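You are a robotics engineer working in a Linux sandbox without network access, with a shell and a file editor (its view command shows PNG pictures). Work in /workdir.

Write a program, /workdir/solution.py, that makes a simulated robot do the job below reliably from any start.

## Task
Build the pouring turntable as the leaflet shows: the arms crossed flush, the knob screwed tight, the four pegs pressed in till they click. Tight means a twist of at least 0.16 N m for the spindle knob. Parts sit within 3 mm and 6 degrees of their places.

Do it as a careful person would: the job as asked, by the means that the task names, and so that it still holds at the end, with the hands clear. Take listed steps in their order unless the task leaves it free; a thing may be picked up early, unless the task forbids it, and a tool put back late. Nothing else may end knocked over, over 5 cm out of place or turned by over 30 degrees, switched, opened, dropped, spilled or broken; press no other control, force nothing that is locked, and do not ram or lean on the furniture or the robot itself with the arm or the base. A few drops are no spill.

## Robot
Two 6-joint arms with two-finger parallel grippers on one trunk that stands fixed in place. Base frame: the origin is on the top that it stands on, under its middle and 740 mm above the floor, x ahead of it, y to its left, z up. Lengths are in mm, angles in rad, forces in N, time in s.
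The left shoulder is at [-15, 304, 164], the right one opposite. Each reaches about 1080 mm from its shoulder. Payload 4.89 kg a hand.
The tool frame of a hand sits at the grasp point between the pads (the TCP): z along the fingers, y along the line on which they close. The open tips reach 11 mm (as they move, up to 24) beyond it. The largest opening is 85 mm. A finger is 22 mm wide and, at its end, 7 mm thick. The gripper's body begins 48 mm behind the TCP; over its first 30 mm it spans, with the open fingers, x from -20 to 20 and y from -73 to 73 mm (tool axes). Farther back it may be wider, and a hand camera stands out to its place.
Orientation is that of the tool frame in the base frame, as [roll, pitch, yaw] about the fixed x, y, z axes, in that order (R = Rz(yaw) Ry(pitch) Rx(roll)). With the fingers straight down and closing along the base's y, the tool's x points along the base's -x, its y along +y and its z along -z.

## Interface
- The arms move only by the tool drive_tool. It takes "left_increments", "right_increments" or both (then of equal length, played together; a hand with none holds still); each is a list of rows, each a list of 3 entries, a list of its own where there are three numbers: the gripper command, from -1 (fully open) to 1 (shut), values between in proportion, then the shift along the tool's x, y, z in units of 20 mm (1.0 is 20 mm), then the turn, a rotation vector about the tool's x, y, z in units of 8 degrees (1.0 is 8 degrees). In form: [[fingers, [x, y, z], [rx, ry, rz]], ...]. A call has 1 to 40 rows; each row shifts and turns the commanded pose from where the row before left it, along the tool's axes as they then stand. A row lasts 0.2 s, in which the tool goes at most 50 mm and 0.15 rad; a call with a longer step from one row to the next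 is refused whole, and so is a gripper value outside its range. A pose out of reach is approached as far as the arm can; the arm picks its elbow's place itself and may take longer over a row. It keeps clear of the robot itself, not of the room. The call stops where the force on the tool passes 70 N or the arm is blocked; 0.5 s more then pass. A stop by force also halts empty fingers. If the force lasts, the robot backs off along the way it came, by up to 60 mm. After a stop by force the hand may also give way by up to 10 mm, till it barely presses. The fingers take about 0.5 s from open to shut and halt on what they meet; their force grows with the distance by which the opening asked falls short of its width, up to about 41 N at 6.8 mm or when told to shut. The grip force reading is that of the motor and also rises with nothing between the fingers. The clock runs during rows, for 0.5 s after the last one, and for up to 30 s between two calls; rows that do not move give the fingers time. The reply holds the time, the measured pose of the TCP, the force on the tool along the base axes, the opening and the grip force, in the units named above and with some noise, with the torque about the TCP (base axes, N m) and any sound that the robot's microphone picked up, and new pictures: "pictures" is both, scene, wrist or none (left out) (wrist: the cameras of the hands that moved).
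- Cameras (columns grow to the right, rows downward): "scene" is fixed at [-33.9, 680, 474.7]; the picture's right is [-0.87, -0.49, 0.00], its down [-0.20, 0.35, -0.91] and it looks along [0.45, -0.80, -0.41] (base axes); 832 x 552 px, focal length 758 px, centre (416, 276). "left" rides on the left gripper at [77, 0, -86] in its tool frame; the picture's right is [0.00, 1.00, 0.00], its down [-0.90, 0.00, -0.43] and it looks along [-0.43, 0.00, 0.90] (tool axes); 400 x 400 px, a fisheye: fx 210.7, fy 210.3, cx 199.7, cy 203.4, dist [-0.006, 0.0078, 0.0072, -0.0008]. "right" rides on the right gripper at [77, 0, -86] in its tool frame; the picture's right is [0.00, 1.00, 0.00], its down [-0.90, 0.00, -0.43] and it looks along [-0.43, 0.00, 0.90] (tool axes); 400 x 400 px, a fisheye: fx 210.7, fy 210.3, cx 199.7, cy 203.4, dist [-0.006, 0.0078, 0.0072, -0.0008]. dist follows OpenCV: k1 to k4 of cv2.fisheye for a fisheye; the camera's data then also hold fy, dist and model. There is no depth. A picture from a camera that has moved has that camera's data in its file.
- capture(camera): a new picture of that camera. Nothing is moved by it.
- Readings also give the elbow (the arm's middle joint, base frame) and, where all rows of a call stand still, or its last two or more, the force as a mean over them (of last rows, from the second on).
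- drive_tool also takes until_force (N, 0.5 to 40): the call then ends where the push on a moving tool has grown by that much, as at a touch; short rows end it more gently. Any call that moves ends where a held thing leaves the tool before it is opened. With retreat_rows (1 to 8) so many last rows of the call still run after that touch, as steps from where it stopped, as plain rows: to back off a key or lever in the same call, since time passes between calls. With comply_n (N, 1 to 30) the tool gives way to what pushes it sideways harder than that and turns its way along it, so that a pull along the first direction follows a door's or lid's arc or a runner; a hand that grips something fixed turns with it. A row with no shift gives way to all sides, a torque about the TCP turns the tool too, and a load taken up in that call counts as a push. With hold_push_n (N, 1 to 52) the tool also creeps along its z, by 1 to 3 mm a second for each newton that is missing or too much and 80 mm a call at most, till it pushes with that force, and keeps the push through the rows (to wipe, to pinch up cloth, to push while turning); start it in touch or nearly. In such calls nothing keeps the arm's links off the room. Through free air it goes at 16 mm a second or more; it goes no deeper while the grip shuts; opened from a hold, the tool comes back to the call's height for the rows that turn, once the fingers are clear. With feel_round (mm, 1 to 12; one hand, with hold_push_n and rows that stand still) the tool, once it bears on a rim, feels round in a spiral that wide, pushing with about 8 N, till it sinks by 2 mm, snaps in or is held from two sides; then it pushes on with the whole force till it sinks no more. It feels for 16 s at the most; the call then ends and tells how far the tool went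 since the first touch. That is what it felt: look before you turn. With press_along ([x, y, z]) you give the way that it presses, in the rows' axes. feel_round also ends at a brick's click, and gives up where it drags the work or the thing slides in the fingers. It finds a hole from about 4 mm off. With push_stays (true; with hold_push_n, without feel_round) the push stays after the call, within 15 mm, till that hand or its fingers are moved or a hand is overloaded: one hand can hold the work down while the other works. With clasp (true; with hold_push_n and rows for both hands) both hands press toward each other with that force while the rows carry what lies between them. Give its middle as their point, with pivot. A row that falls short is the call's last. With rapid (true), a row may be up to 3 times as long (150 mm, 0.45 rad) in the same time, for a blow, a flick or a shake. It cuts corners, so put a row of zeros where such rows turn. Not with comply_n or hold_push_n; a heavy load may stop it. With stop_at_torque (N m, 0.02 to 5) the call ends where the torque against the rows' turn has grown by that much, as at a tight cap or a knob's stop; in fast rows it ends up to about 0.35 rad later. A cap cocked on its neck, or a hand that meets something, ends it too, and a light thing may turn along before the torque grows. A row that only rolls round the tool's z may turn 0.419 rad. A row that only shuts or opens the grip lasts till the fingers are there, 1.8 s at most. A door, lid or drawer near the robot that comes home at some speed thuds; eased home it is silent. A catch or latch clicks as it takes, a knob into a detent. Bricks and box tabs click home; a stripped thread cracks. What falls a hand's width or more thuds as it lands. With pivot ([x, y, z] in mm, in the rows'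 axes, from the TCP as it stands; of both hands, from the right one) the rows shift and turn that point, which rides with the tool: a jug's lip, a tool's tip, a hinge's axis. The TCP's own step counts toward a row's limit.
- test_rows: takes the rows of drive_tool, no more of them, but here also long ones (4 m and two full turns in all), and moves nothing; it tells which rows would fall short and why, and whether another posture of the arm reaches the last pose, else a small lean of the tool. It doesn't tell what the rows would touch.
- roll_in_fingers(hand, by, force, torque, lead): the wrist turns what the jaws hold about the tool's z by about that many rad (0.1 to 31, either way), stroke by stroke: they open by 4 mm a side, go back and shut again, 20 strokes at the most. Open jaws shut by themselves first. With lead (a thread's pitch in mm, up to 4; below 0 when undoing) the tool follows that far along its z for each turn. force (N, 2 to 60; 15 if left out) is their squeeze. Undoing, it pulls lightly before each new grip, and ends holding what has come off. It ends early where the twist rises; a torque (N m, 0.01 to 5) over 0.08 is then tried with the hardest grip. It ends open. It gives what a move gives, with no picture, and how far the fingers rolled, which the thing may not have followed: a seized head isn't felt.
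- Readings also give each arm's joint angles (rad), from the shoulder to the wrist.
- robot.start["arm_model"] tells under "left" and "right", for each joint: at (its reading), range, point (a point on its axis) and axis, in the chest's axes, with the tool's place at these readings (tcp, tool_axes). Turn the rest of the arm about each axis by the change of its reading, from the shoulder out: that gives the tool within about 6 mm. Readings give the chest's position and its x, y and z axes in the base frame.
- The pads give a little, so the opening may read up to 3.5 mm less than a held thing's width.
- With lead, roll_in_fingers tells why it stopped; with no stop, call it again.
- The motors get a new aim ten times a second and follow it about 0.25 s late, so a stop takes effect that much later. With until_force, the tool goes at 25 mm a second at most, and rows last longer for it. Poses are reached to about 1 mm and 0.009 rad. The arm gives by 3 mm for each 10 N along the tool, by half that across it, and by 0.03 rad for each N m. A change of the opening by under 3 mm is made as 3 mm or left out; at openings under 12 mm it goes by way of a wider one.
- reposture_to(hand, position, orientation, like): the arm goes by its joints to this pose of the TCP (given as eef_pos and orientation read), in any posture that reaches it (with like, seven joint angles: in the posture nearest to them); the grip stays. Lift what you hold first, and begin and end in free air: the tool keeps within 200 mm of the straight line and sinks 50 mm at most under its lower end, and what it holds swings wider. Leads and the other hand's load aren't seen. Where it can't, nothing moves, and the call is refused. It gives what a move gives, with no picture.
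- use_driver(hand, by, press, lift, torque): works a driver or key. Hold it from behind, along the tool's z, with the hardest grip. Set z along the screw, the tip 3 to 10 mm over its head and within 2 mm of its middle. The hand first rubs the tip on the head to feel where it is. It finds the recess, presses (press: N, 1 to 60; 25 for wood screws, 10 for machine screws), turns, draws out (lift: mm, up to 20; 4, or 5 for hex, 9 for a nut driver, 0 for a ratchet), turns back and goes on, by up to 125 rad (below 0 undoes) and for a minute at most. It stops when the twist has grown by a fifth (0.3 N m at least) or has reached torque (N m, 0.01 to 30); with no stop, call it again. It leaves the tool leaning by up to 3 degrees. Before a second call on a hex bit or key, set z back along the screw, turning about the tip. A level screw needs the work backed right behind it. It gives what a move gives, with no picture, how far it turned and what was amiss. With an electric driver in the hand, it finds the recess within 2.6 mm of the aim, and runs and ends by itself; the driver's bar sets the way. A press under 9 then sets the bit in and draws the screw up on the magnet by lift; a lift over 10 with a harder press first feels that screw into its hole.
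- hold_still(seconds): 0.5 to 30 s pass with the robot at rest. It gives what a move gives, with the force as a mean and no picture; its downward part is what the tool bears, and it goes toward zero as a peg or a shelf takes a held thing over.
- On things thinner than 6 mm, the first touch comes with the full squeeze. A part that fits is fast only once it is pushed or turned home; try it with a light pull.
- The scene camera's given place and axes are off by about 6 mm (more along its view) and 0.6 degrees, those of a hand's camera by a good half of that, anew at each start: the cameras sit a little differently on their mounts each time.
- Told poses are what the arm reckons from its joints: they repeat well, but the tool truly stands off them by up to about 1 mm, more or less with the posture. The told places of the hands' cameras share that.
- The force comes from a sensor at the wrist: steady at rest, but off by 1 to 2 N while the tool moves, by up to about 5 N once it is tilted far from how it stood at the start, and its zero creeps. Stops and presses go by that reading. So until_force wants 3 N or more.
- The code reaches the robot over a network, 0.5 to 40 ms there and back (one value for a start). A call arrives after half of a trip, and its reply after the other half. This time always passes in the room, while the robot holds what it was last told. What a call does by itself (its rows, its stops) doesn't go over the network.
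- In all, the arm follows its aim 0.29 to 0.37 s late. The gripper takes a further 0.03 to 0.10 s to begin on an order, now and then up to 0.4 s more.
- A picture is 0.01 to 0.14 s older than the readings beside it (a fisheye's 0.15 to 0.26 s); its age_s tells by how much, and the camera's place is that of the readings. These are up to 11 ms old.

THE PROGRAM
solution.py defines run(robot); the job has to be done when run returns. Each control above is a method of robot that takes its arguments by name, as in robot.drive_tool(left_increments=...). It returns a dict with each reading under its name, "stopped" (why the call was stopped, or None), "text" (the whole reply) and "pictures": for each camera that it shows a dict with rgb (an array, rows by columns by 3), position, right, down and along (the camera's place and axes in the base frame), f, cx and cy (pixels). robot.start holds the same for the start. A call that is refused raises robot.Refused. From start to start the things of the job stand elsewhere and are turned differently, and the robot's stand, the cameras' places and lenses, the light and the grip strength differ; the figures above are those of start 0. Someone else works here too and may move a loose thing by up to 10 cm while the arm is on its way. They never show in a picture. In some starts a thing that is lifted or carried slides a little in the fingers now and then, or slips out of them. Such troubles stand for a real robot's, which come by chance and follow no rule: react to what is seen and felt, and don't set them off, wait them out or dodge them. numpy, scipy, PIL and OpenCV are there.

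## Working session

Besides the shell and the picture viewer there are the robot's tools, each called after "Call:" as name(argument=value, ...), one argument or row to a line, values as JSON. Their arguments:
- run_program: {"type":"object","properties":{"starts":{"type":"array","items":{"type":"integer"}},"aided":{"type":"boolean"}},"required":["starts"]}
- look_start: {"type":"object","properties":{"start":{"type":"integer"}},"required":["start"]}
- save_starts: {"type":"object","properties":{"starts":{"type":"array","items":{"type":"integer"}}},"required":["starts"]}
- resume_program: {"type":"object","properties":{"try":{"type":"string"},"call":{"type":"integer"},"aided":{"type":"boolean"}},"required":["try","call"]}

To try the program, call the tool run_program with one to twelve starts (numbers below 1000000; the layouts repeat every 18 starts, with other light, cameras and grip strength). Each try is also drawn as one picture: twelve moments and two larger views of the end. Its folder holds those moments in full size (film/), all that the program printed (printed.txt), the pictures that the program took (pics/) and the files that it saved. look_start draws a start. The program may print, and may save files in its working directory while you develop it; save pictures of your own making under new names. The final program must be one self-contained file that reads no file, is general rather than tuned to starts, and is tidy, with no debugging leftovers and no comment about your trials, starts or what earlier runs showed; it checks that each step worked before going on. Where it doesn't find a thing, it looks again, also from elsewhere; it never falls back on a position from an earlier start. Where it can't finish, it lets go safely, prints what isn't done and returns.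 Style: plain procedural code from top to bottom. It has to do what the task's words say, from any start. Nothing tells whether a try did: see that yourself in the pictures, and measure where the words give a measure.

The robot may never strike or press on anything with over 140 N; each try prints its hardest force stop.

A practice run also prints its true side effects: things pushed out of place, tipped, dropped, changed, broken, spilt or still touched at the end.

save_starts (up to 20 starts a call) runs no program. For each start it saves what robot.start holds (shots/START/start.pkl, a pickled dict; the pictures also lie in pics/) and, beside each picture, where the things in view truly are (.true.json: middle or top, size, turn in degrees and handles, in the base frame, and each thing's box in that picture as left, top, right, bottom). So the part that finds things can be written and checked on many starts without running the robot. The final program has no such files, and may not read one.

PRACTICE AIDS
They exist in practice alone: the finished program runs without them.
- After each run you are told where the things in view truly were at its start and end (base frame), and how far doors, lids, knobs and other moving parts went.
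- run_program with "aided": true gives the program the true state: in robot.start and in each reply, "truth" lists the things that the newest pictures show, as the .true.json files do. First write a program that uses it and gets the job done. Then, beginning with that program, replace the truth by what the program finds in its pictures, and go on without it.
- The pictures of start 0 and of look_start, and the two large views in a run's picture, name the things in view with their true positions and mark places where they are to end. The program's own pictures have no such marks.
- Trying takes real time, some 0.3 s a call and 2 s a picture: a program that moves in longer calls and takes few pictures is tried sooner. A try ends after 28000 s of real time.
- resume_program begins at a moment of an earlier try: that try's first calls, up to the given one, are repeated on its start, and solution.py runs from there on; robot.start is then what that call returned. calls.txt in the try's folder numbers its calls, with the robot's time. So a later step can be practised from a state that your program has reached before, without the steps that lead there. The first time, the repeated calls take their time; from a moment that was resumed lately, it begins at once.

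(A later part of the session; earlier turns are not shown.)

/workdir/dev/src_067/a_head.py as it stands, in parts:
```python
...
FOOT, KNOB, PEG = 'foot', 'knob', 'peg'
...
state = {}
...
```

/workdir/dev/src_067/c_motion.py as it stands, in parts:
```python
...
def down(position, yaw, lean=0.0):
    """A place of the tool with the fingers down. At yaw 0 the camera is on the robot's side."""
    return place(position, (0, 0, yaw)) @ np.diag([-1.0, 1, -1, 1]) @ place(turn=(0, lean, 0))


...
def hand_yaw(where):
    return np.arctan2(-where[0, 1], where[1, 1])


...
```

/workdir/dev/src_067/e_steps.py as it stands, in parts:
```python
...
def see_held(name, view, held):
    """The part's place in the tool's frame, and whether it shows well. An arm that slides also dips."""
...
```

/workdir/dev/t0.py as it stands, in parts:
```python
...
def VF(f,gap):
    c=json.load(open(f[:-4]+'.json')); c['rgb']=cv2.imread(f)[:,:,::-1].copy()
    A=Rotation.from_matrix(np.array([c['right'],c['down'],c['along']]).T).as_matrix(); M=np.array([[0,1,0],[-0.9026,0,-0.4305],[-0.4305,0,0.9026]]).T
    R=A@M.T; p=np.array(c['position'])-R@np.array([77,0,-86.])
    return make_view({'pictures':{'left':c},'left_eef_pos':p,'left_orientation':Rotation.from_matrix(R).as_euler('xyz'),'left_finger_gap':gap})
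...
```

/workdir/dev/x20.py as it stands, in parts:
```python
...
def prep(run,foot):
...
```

View /workdir/dev/end069.png

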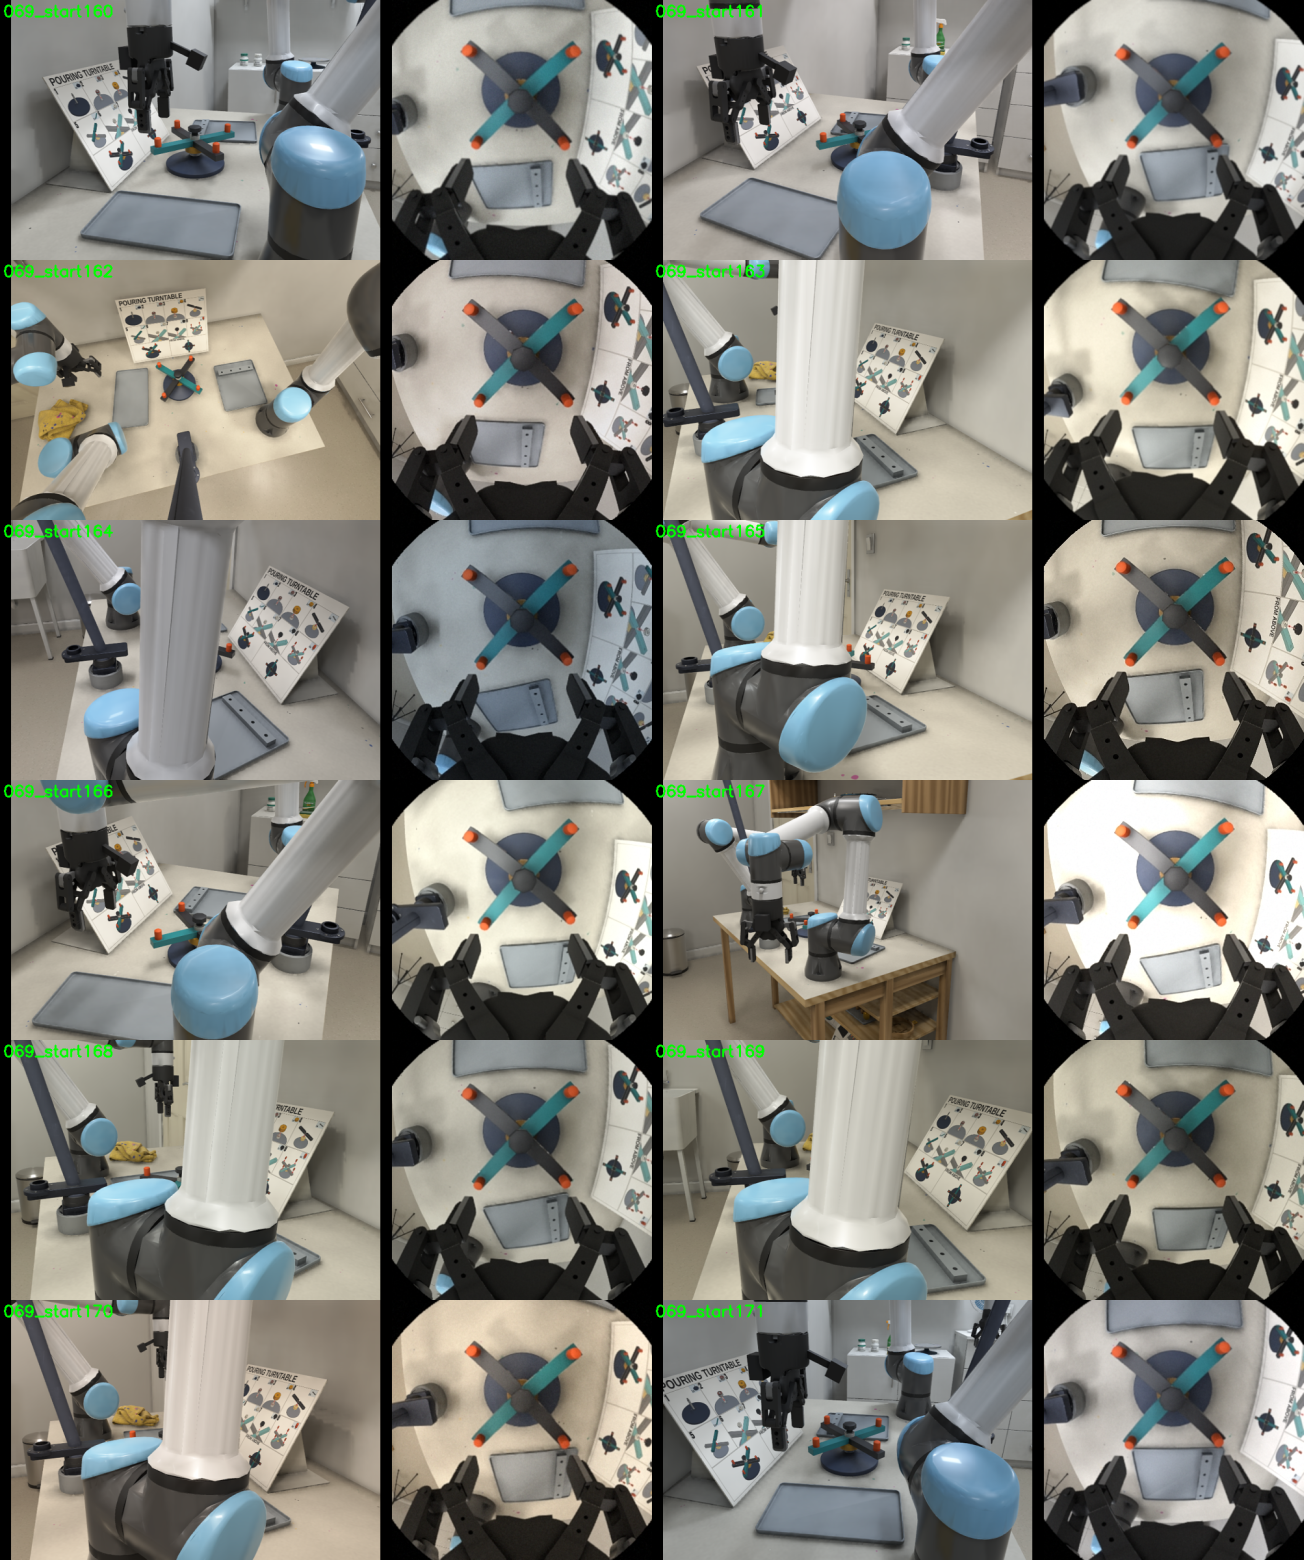

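View /workdir/dev/a162.png

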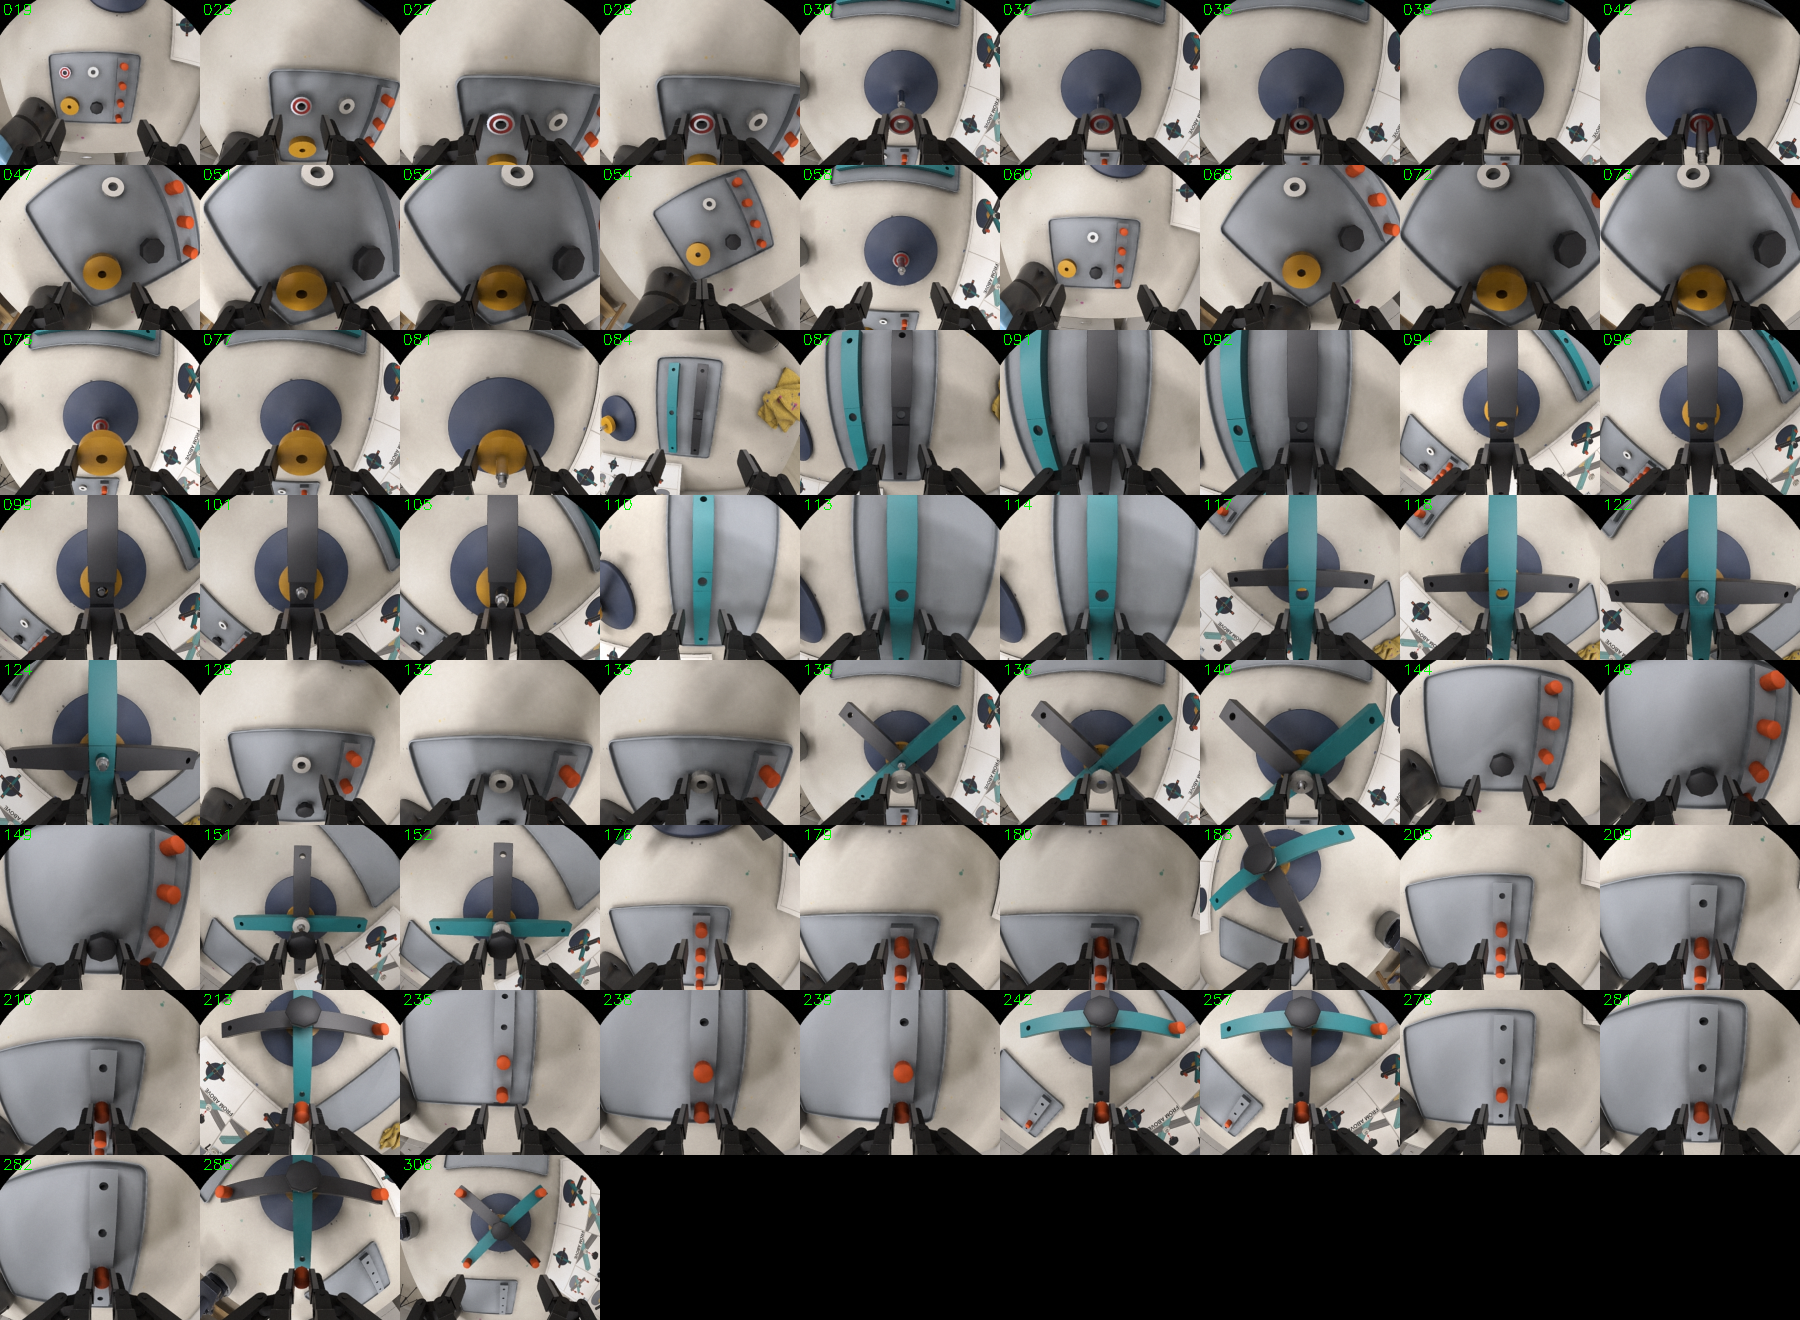

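View /workdir/dev/a167.png

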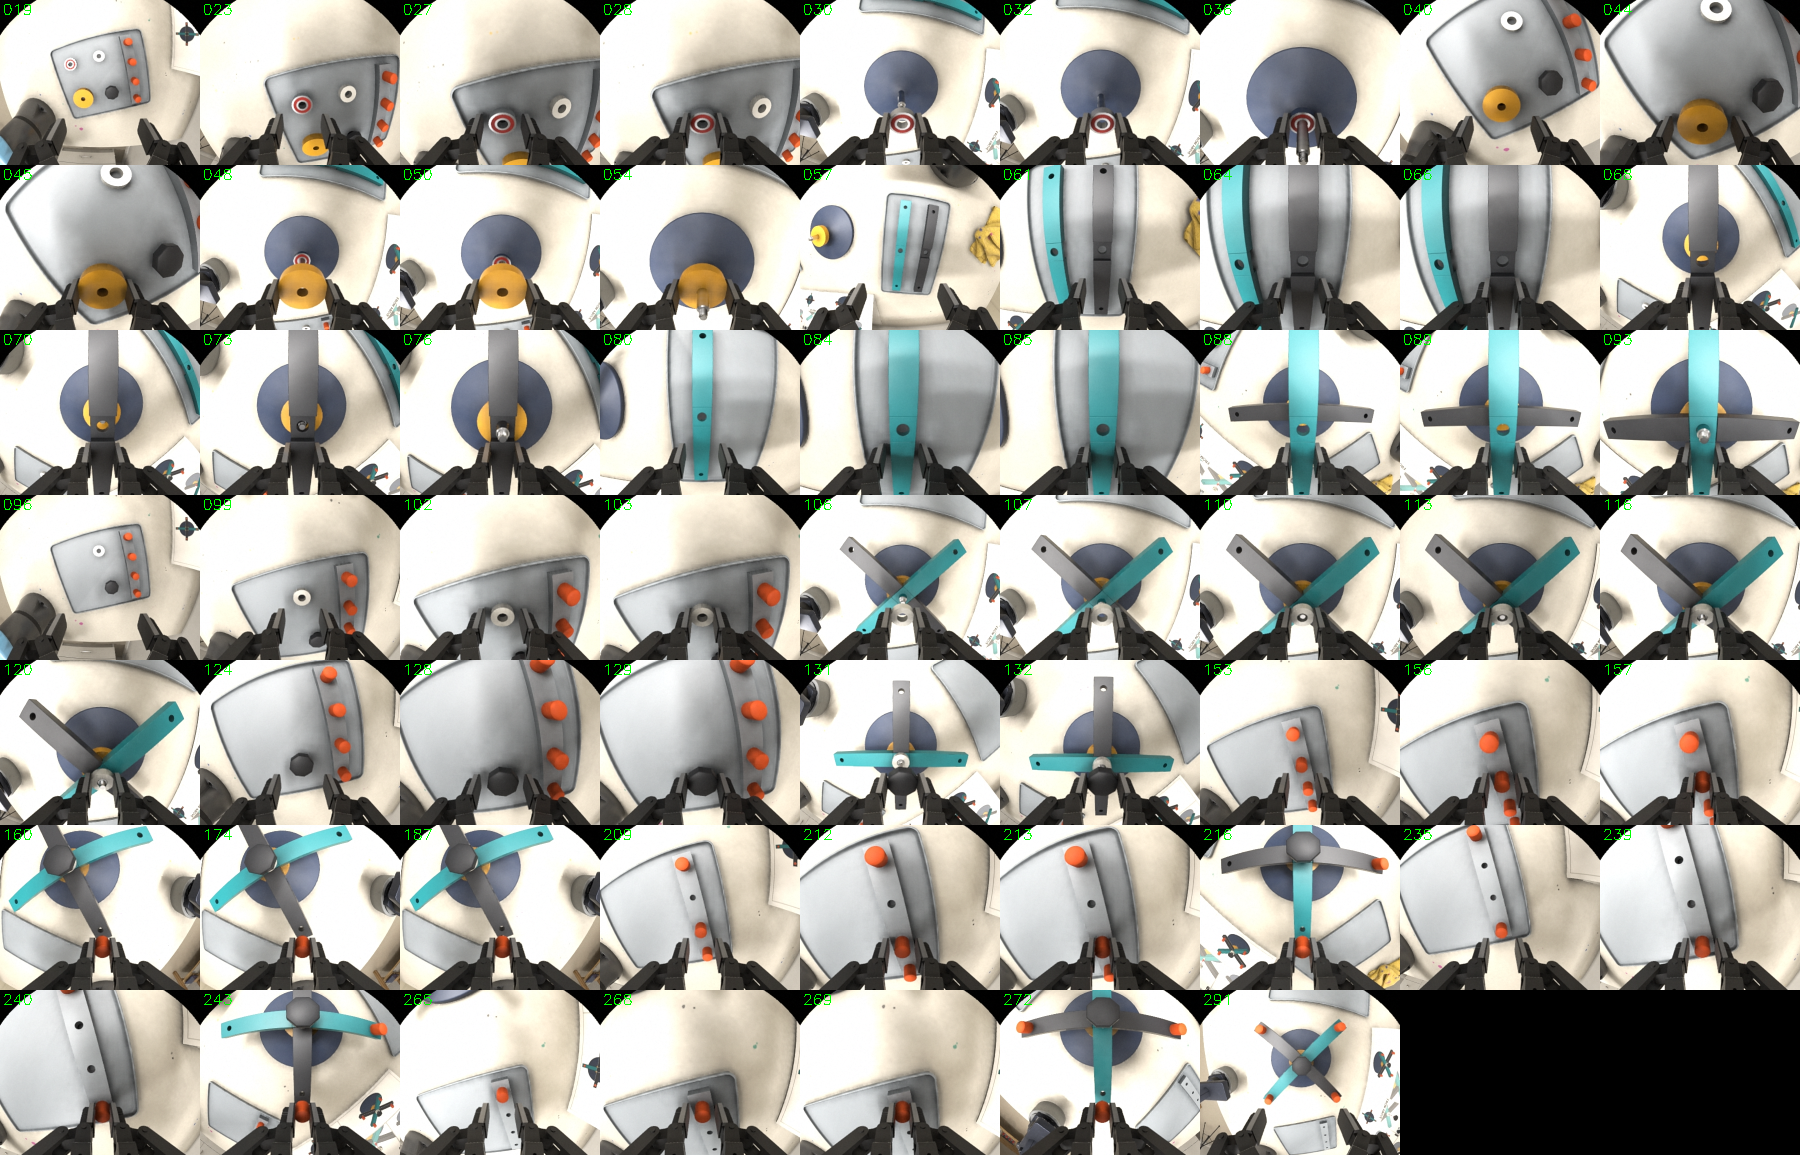

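View /workdir/dev/a168.png

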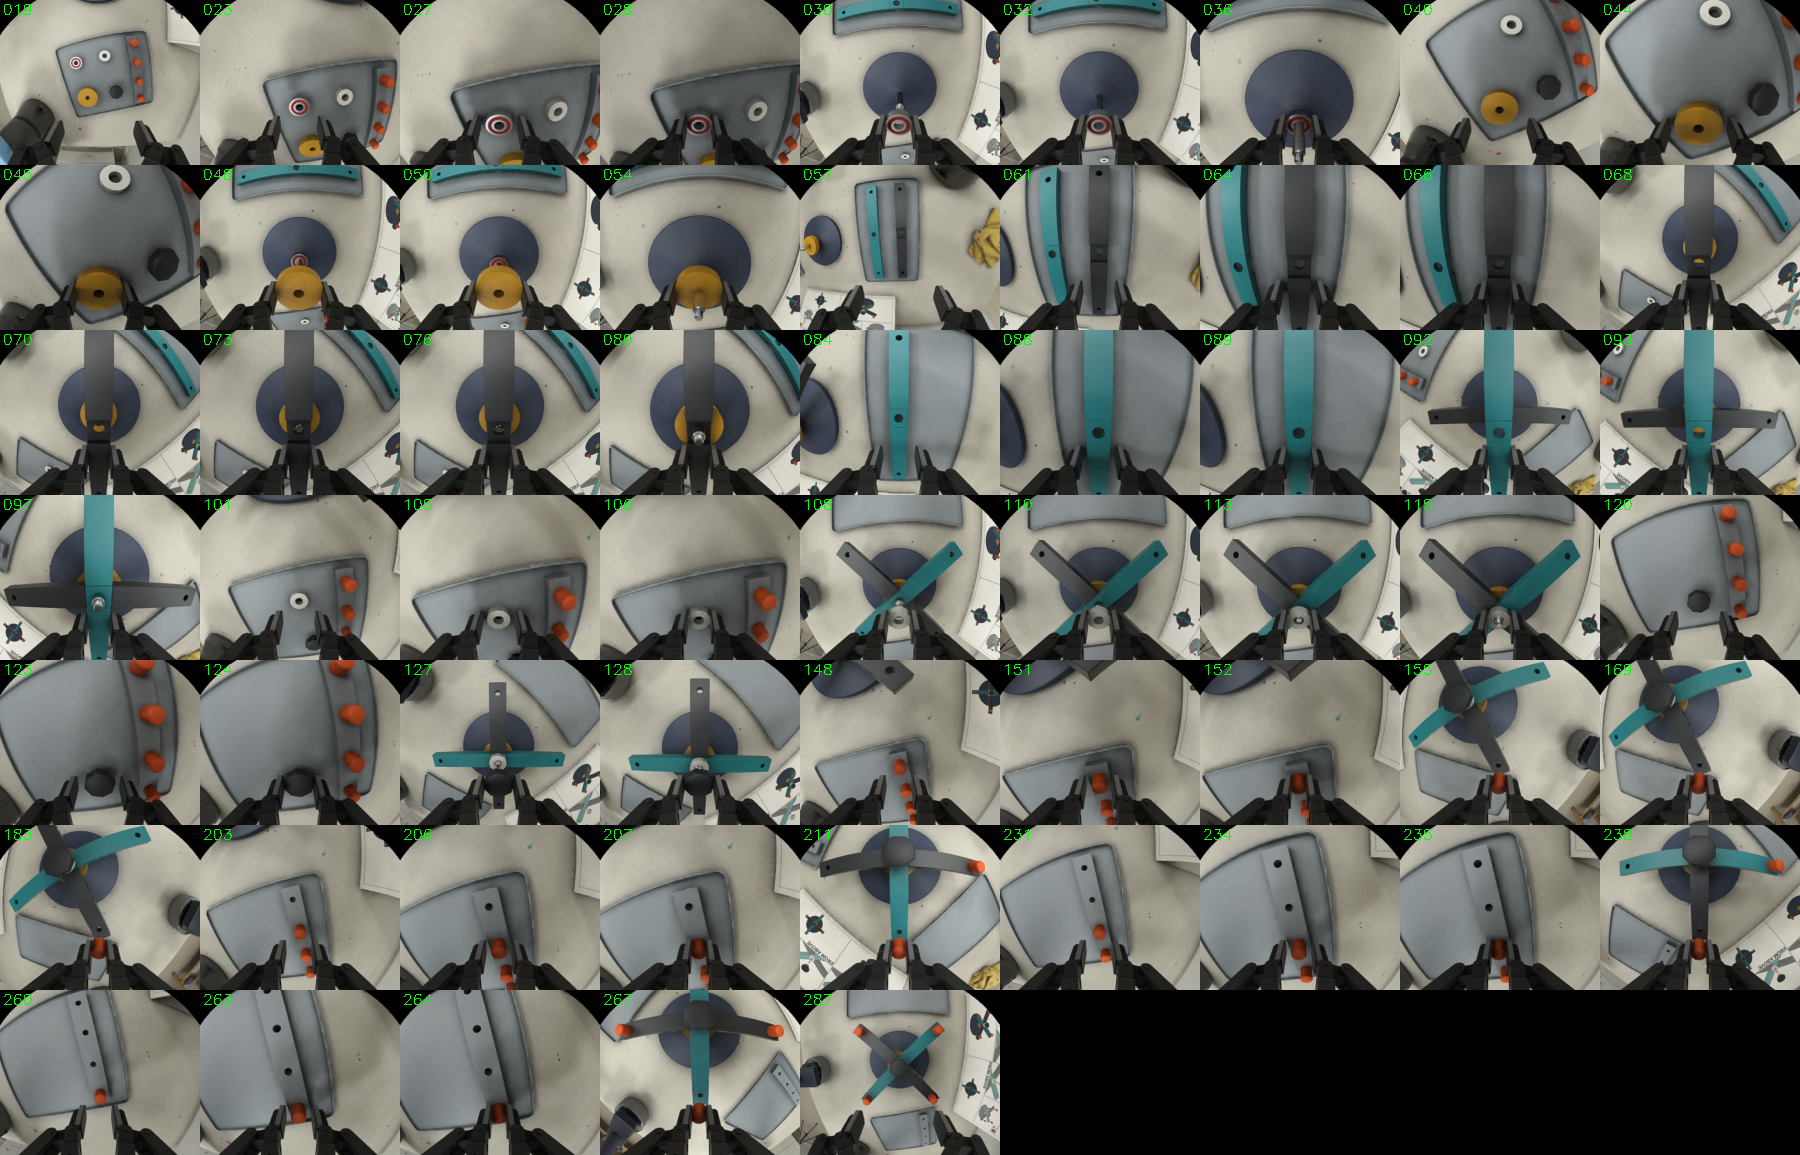

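```bash
cd /workdir && cat > dev/x26.py <<'EOF'
exec(open('/workdir/dev/x20.py').read().split("if __name__")[0])
import re
# the TCP's height over the knob at touch isn't logged; measure the slide in the pictures over the spindle
for run,foot in (('069_start162',(331,-23,49)),('069_start165',(334,1,49))):
    P=prep(run,foot); state['to do']=[KNOB]; state['opening']=0; state['reading']={'left_finger_gap':37}
    for f in sorted(glob.glob(P+'*_left.png')):
        v=VF(f,37); T=v['tool']
        if np.linalg.norm(T[:2,3]-foot[:2])<4 and abs(np.degrees(hand_yaw(T))+45)<3 and 130<T[2,3]<175:
            held,ok=see_held(KNOB,v,down((0,0,22.5),0)); print(run,f[-12:],T[:3,3].round(1),'knob under TCP',held[2,3].round(1),ok)
EOF
python3 dev/x26.py; python3 - <<'EOF'
import cv2,glob,os,numpy as np
rows=[]
for run in ('067_start150','067_start152','069_start160','067_start154'):
    fs=sorted(glob.glob(f'/workdir/runs/{run}/pics/*_left.png'))[11:]
    ims=[cv2.putText(cv2.resize(cv2.imread(f)[:330],(112,92),interpolation=cv2.INTER_AREA),run[-3:]+':'+os.path.basename(f)[:3],(2,10),0,0.35,(0,255,0),1) for f in fs]
    while len(ims)%17: ims.append(ims[0]*0)
    rows+=[np.hstack(ims[i:i+17]) for i in range(0,len(ims),17)]
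cv2.imwrite('/workdir/dev/o.png',np.vstack(rows))
EOF
```

```text
0.13674840014237002 [ 75.78  -1.7  -81.13]
069_start162 151_left.png [332.1 -23.6 159.8] knob under TCP 26.8 True
069_start162 152_left.png [331.  -23.3 143.8] knob under TCP 27.3 True
0.14251967361306658 [ 72.29  -2.07 -81.52]
069_start165 127_left.png [333.8   0.3 158. ] knob under TCP 27.1 True
069_start165 128_left.png [334.    0.1 142.9] knob under TCP 26.5 True
```

View /workdir/dev/o.png

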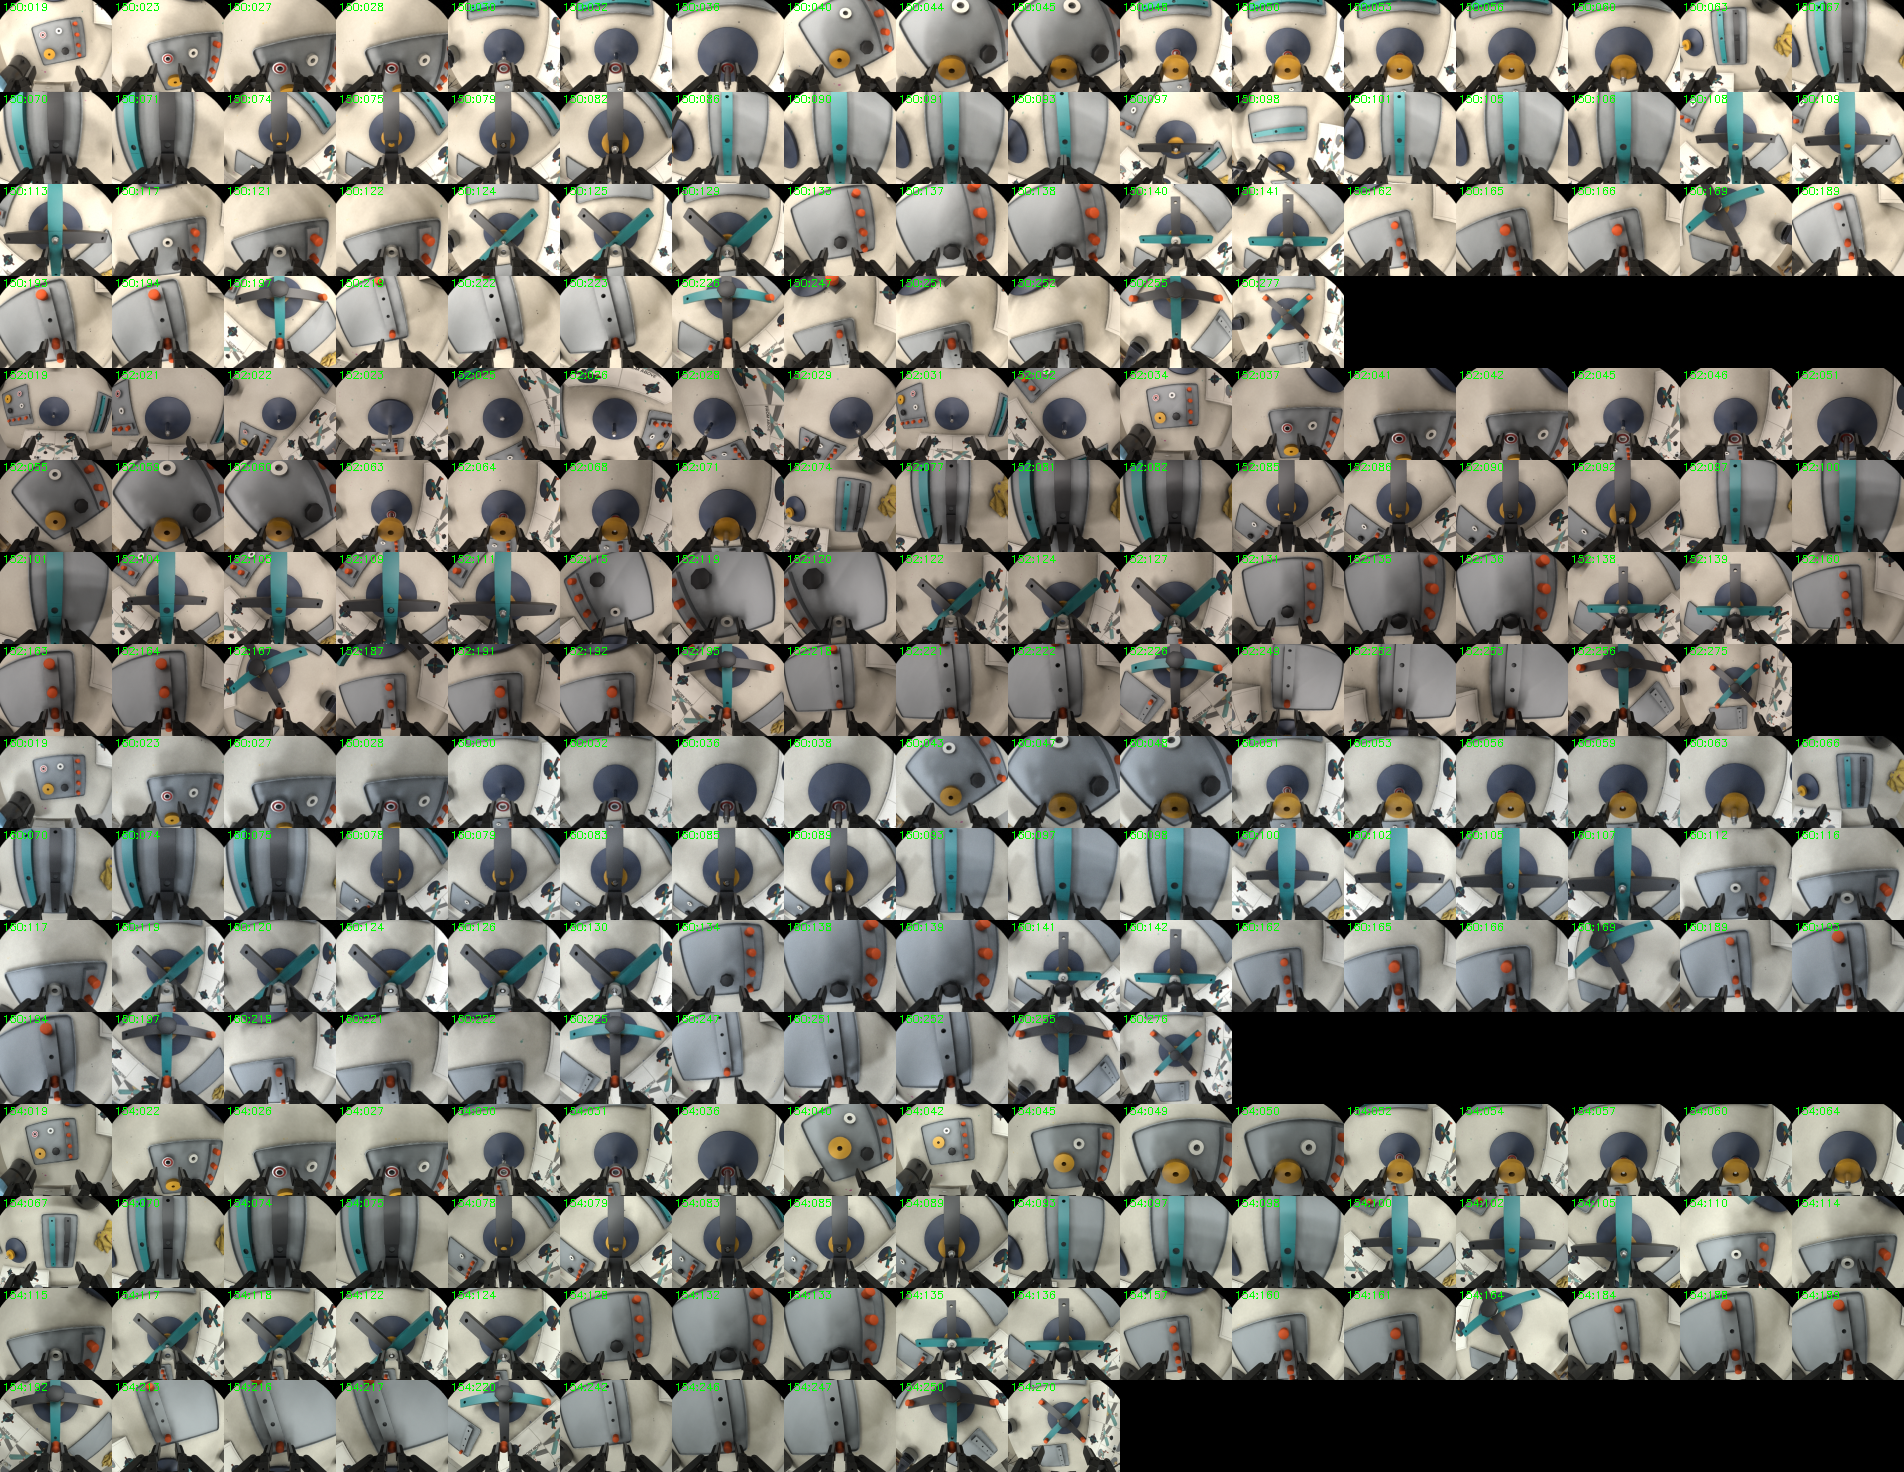

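```bash
cd /workdir && cmp solution.py runs/069_start171/solution.py && cmp solution.py runs/067_start148/solution.py && echo "same as tried"; python3 - <<'EOF'
import ast,re
s=open('/workdir/solution.py').read(); t=ast.parse(s)
names=[n.name for n in t.body if isinstance(n,(ast.FunctionDef,ast.ClassDef))]+[x.id for n in t.body if isinstance(n,ast.Assign) for tg in n.targets for x in ast.walk(tg) if isinstance(x,ast.Name)]
print('unused:',[n for n in names if len(re.findall(r'\b'+n+r'\b',s))<2])
print('long lines:',sum(len(l)>120 for l in s.splitlines()))
print([l for l in s.splitlines() if re.search(r'open\(|pickle|truth|print\(|trial|debug',l)])
EOF
```

```text
same as tried
unused: []
long lines: 0
["        print(f'Not finished: {trouble}.')", '            print(f"Still to fit: {\', \'.join(state[\'to do\'])}.")']
```

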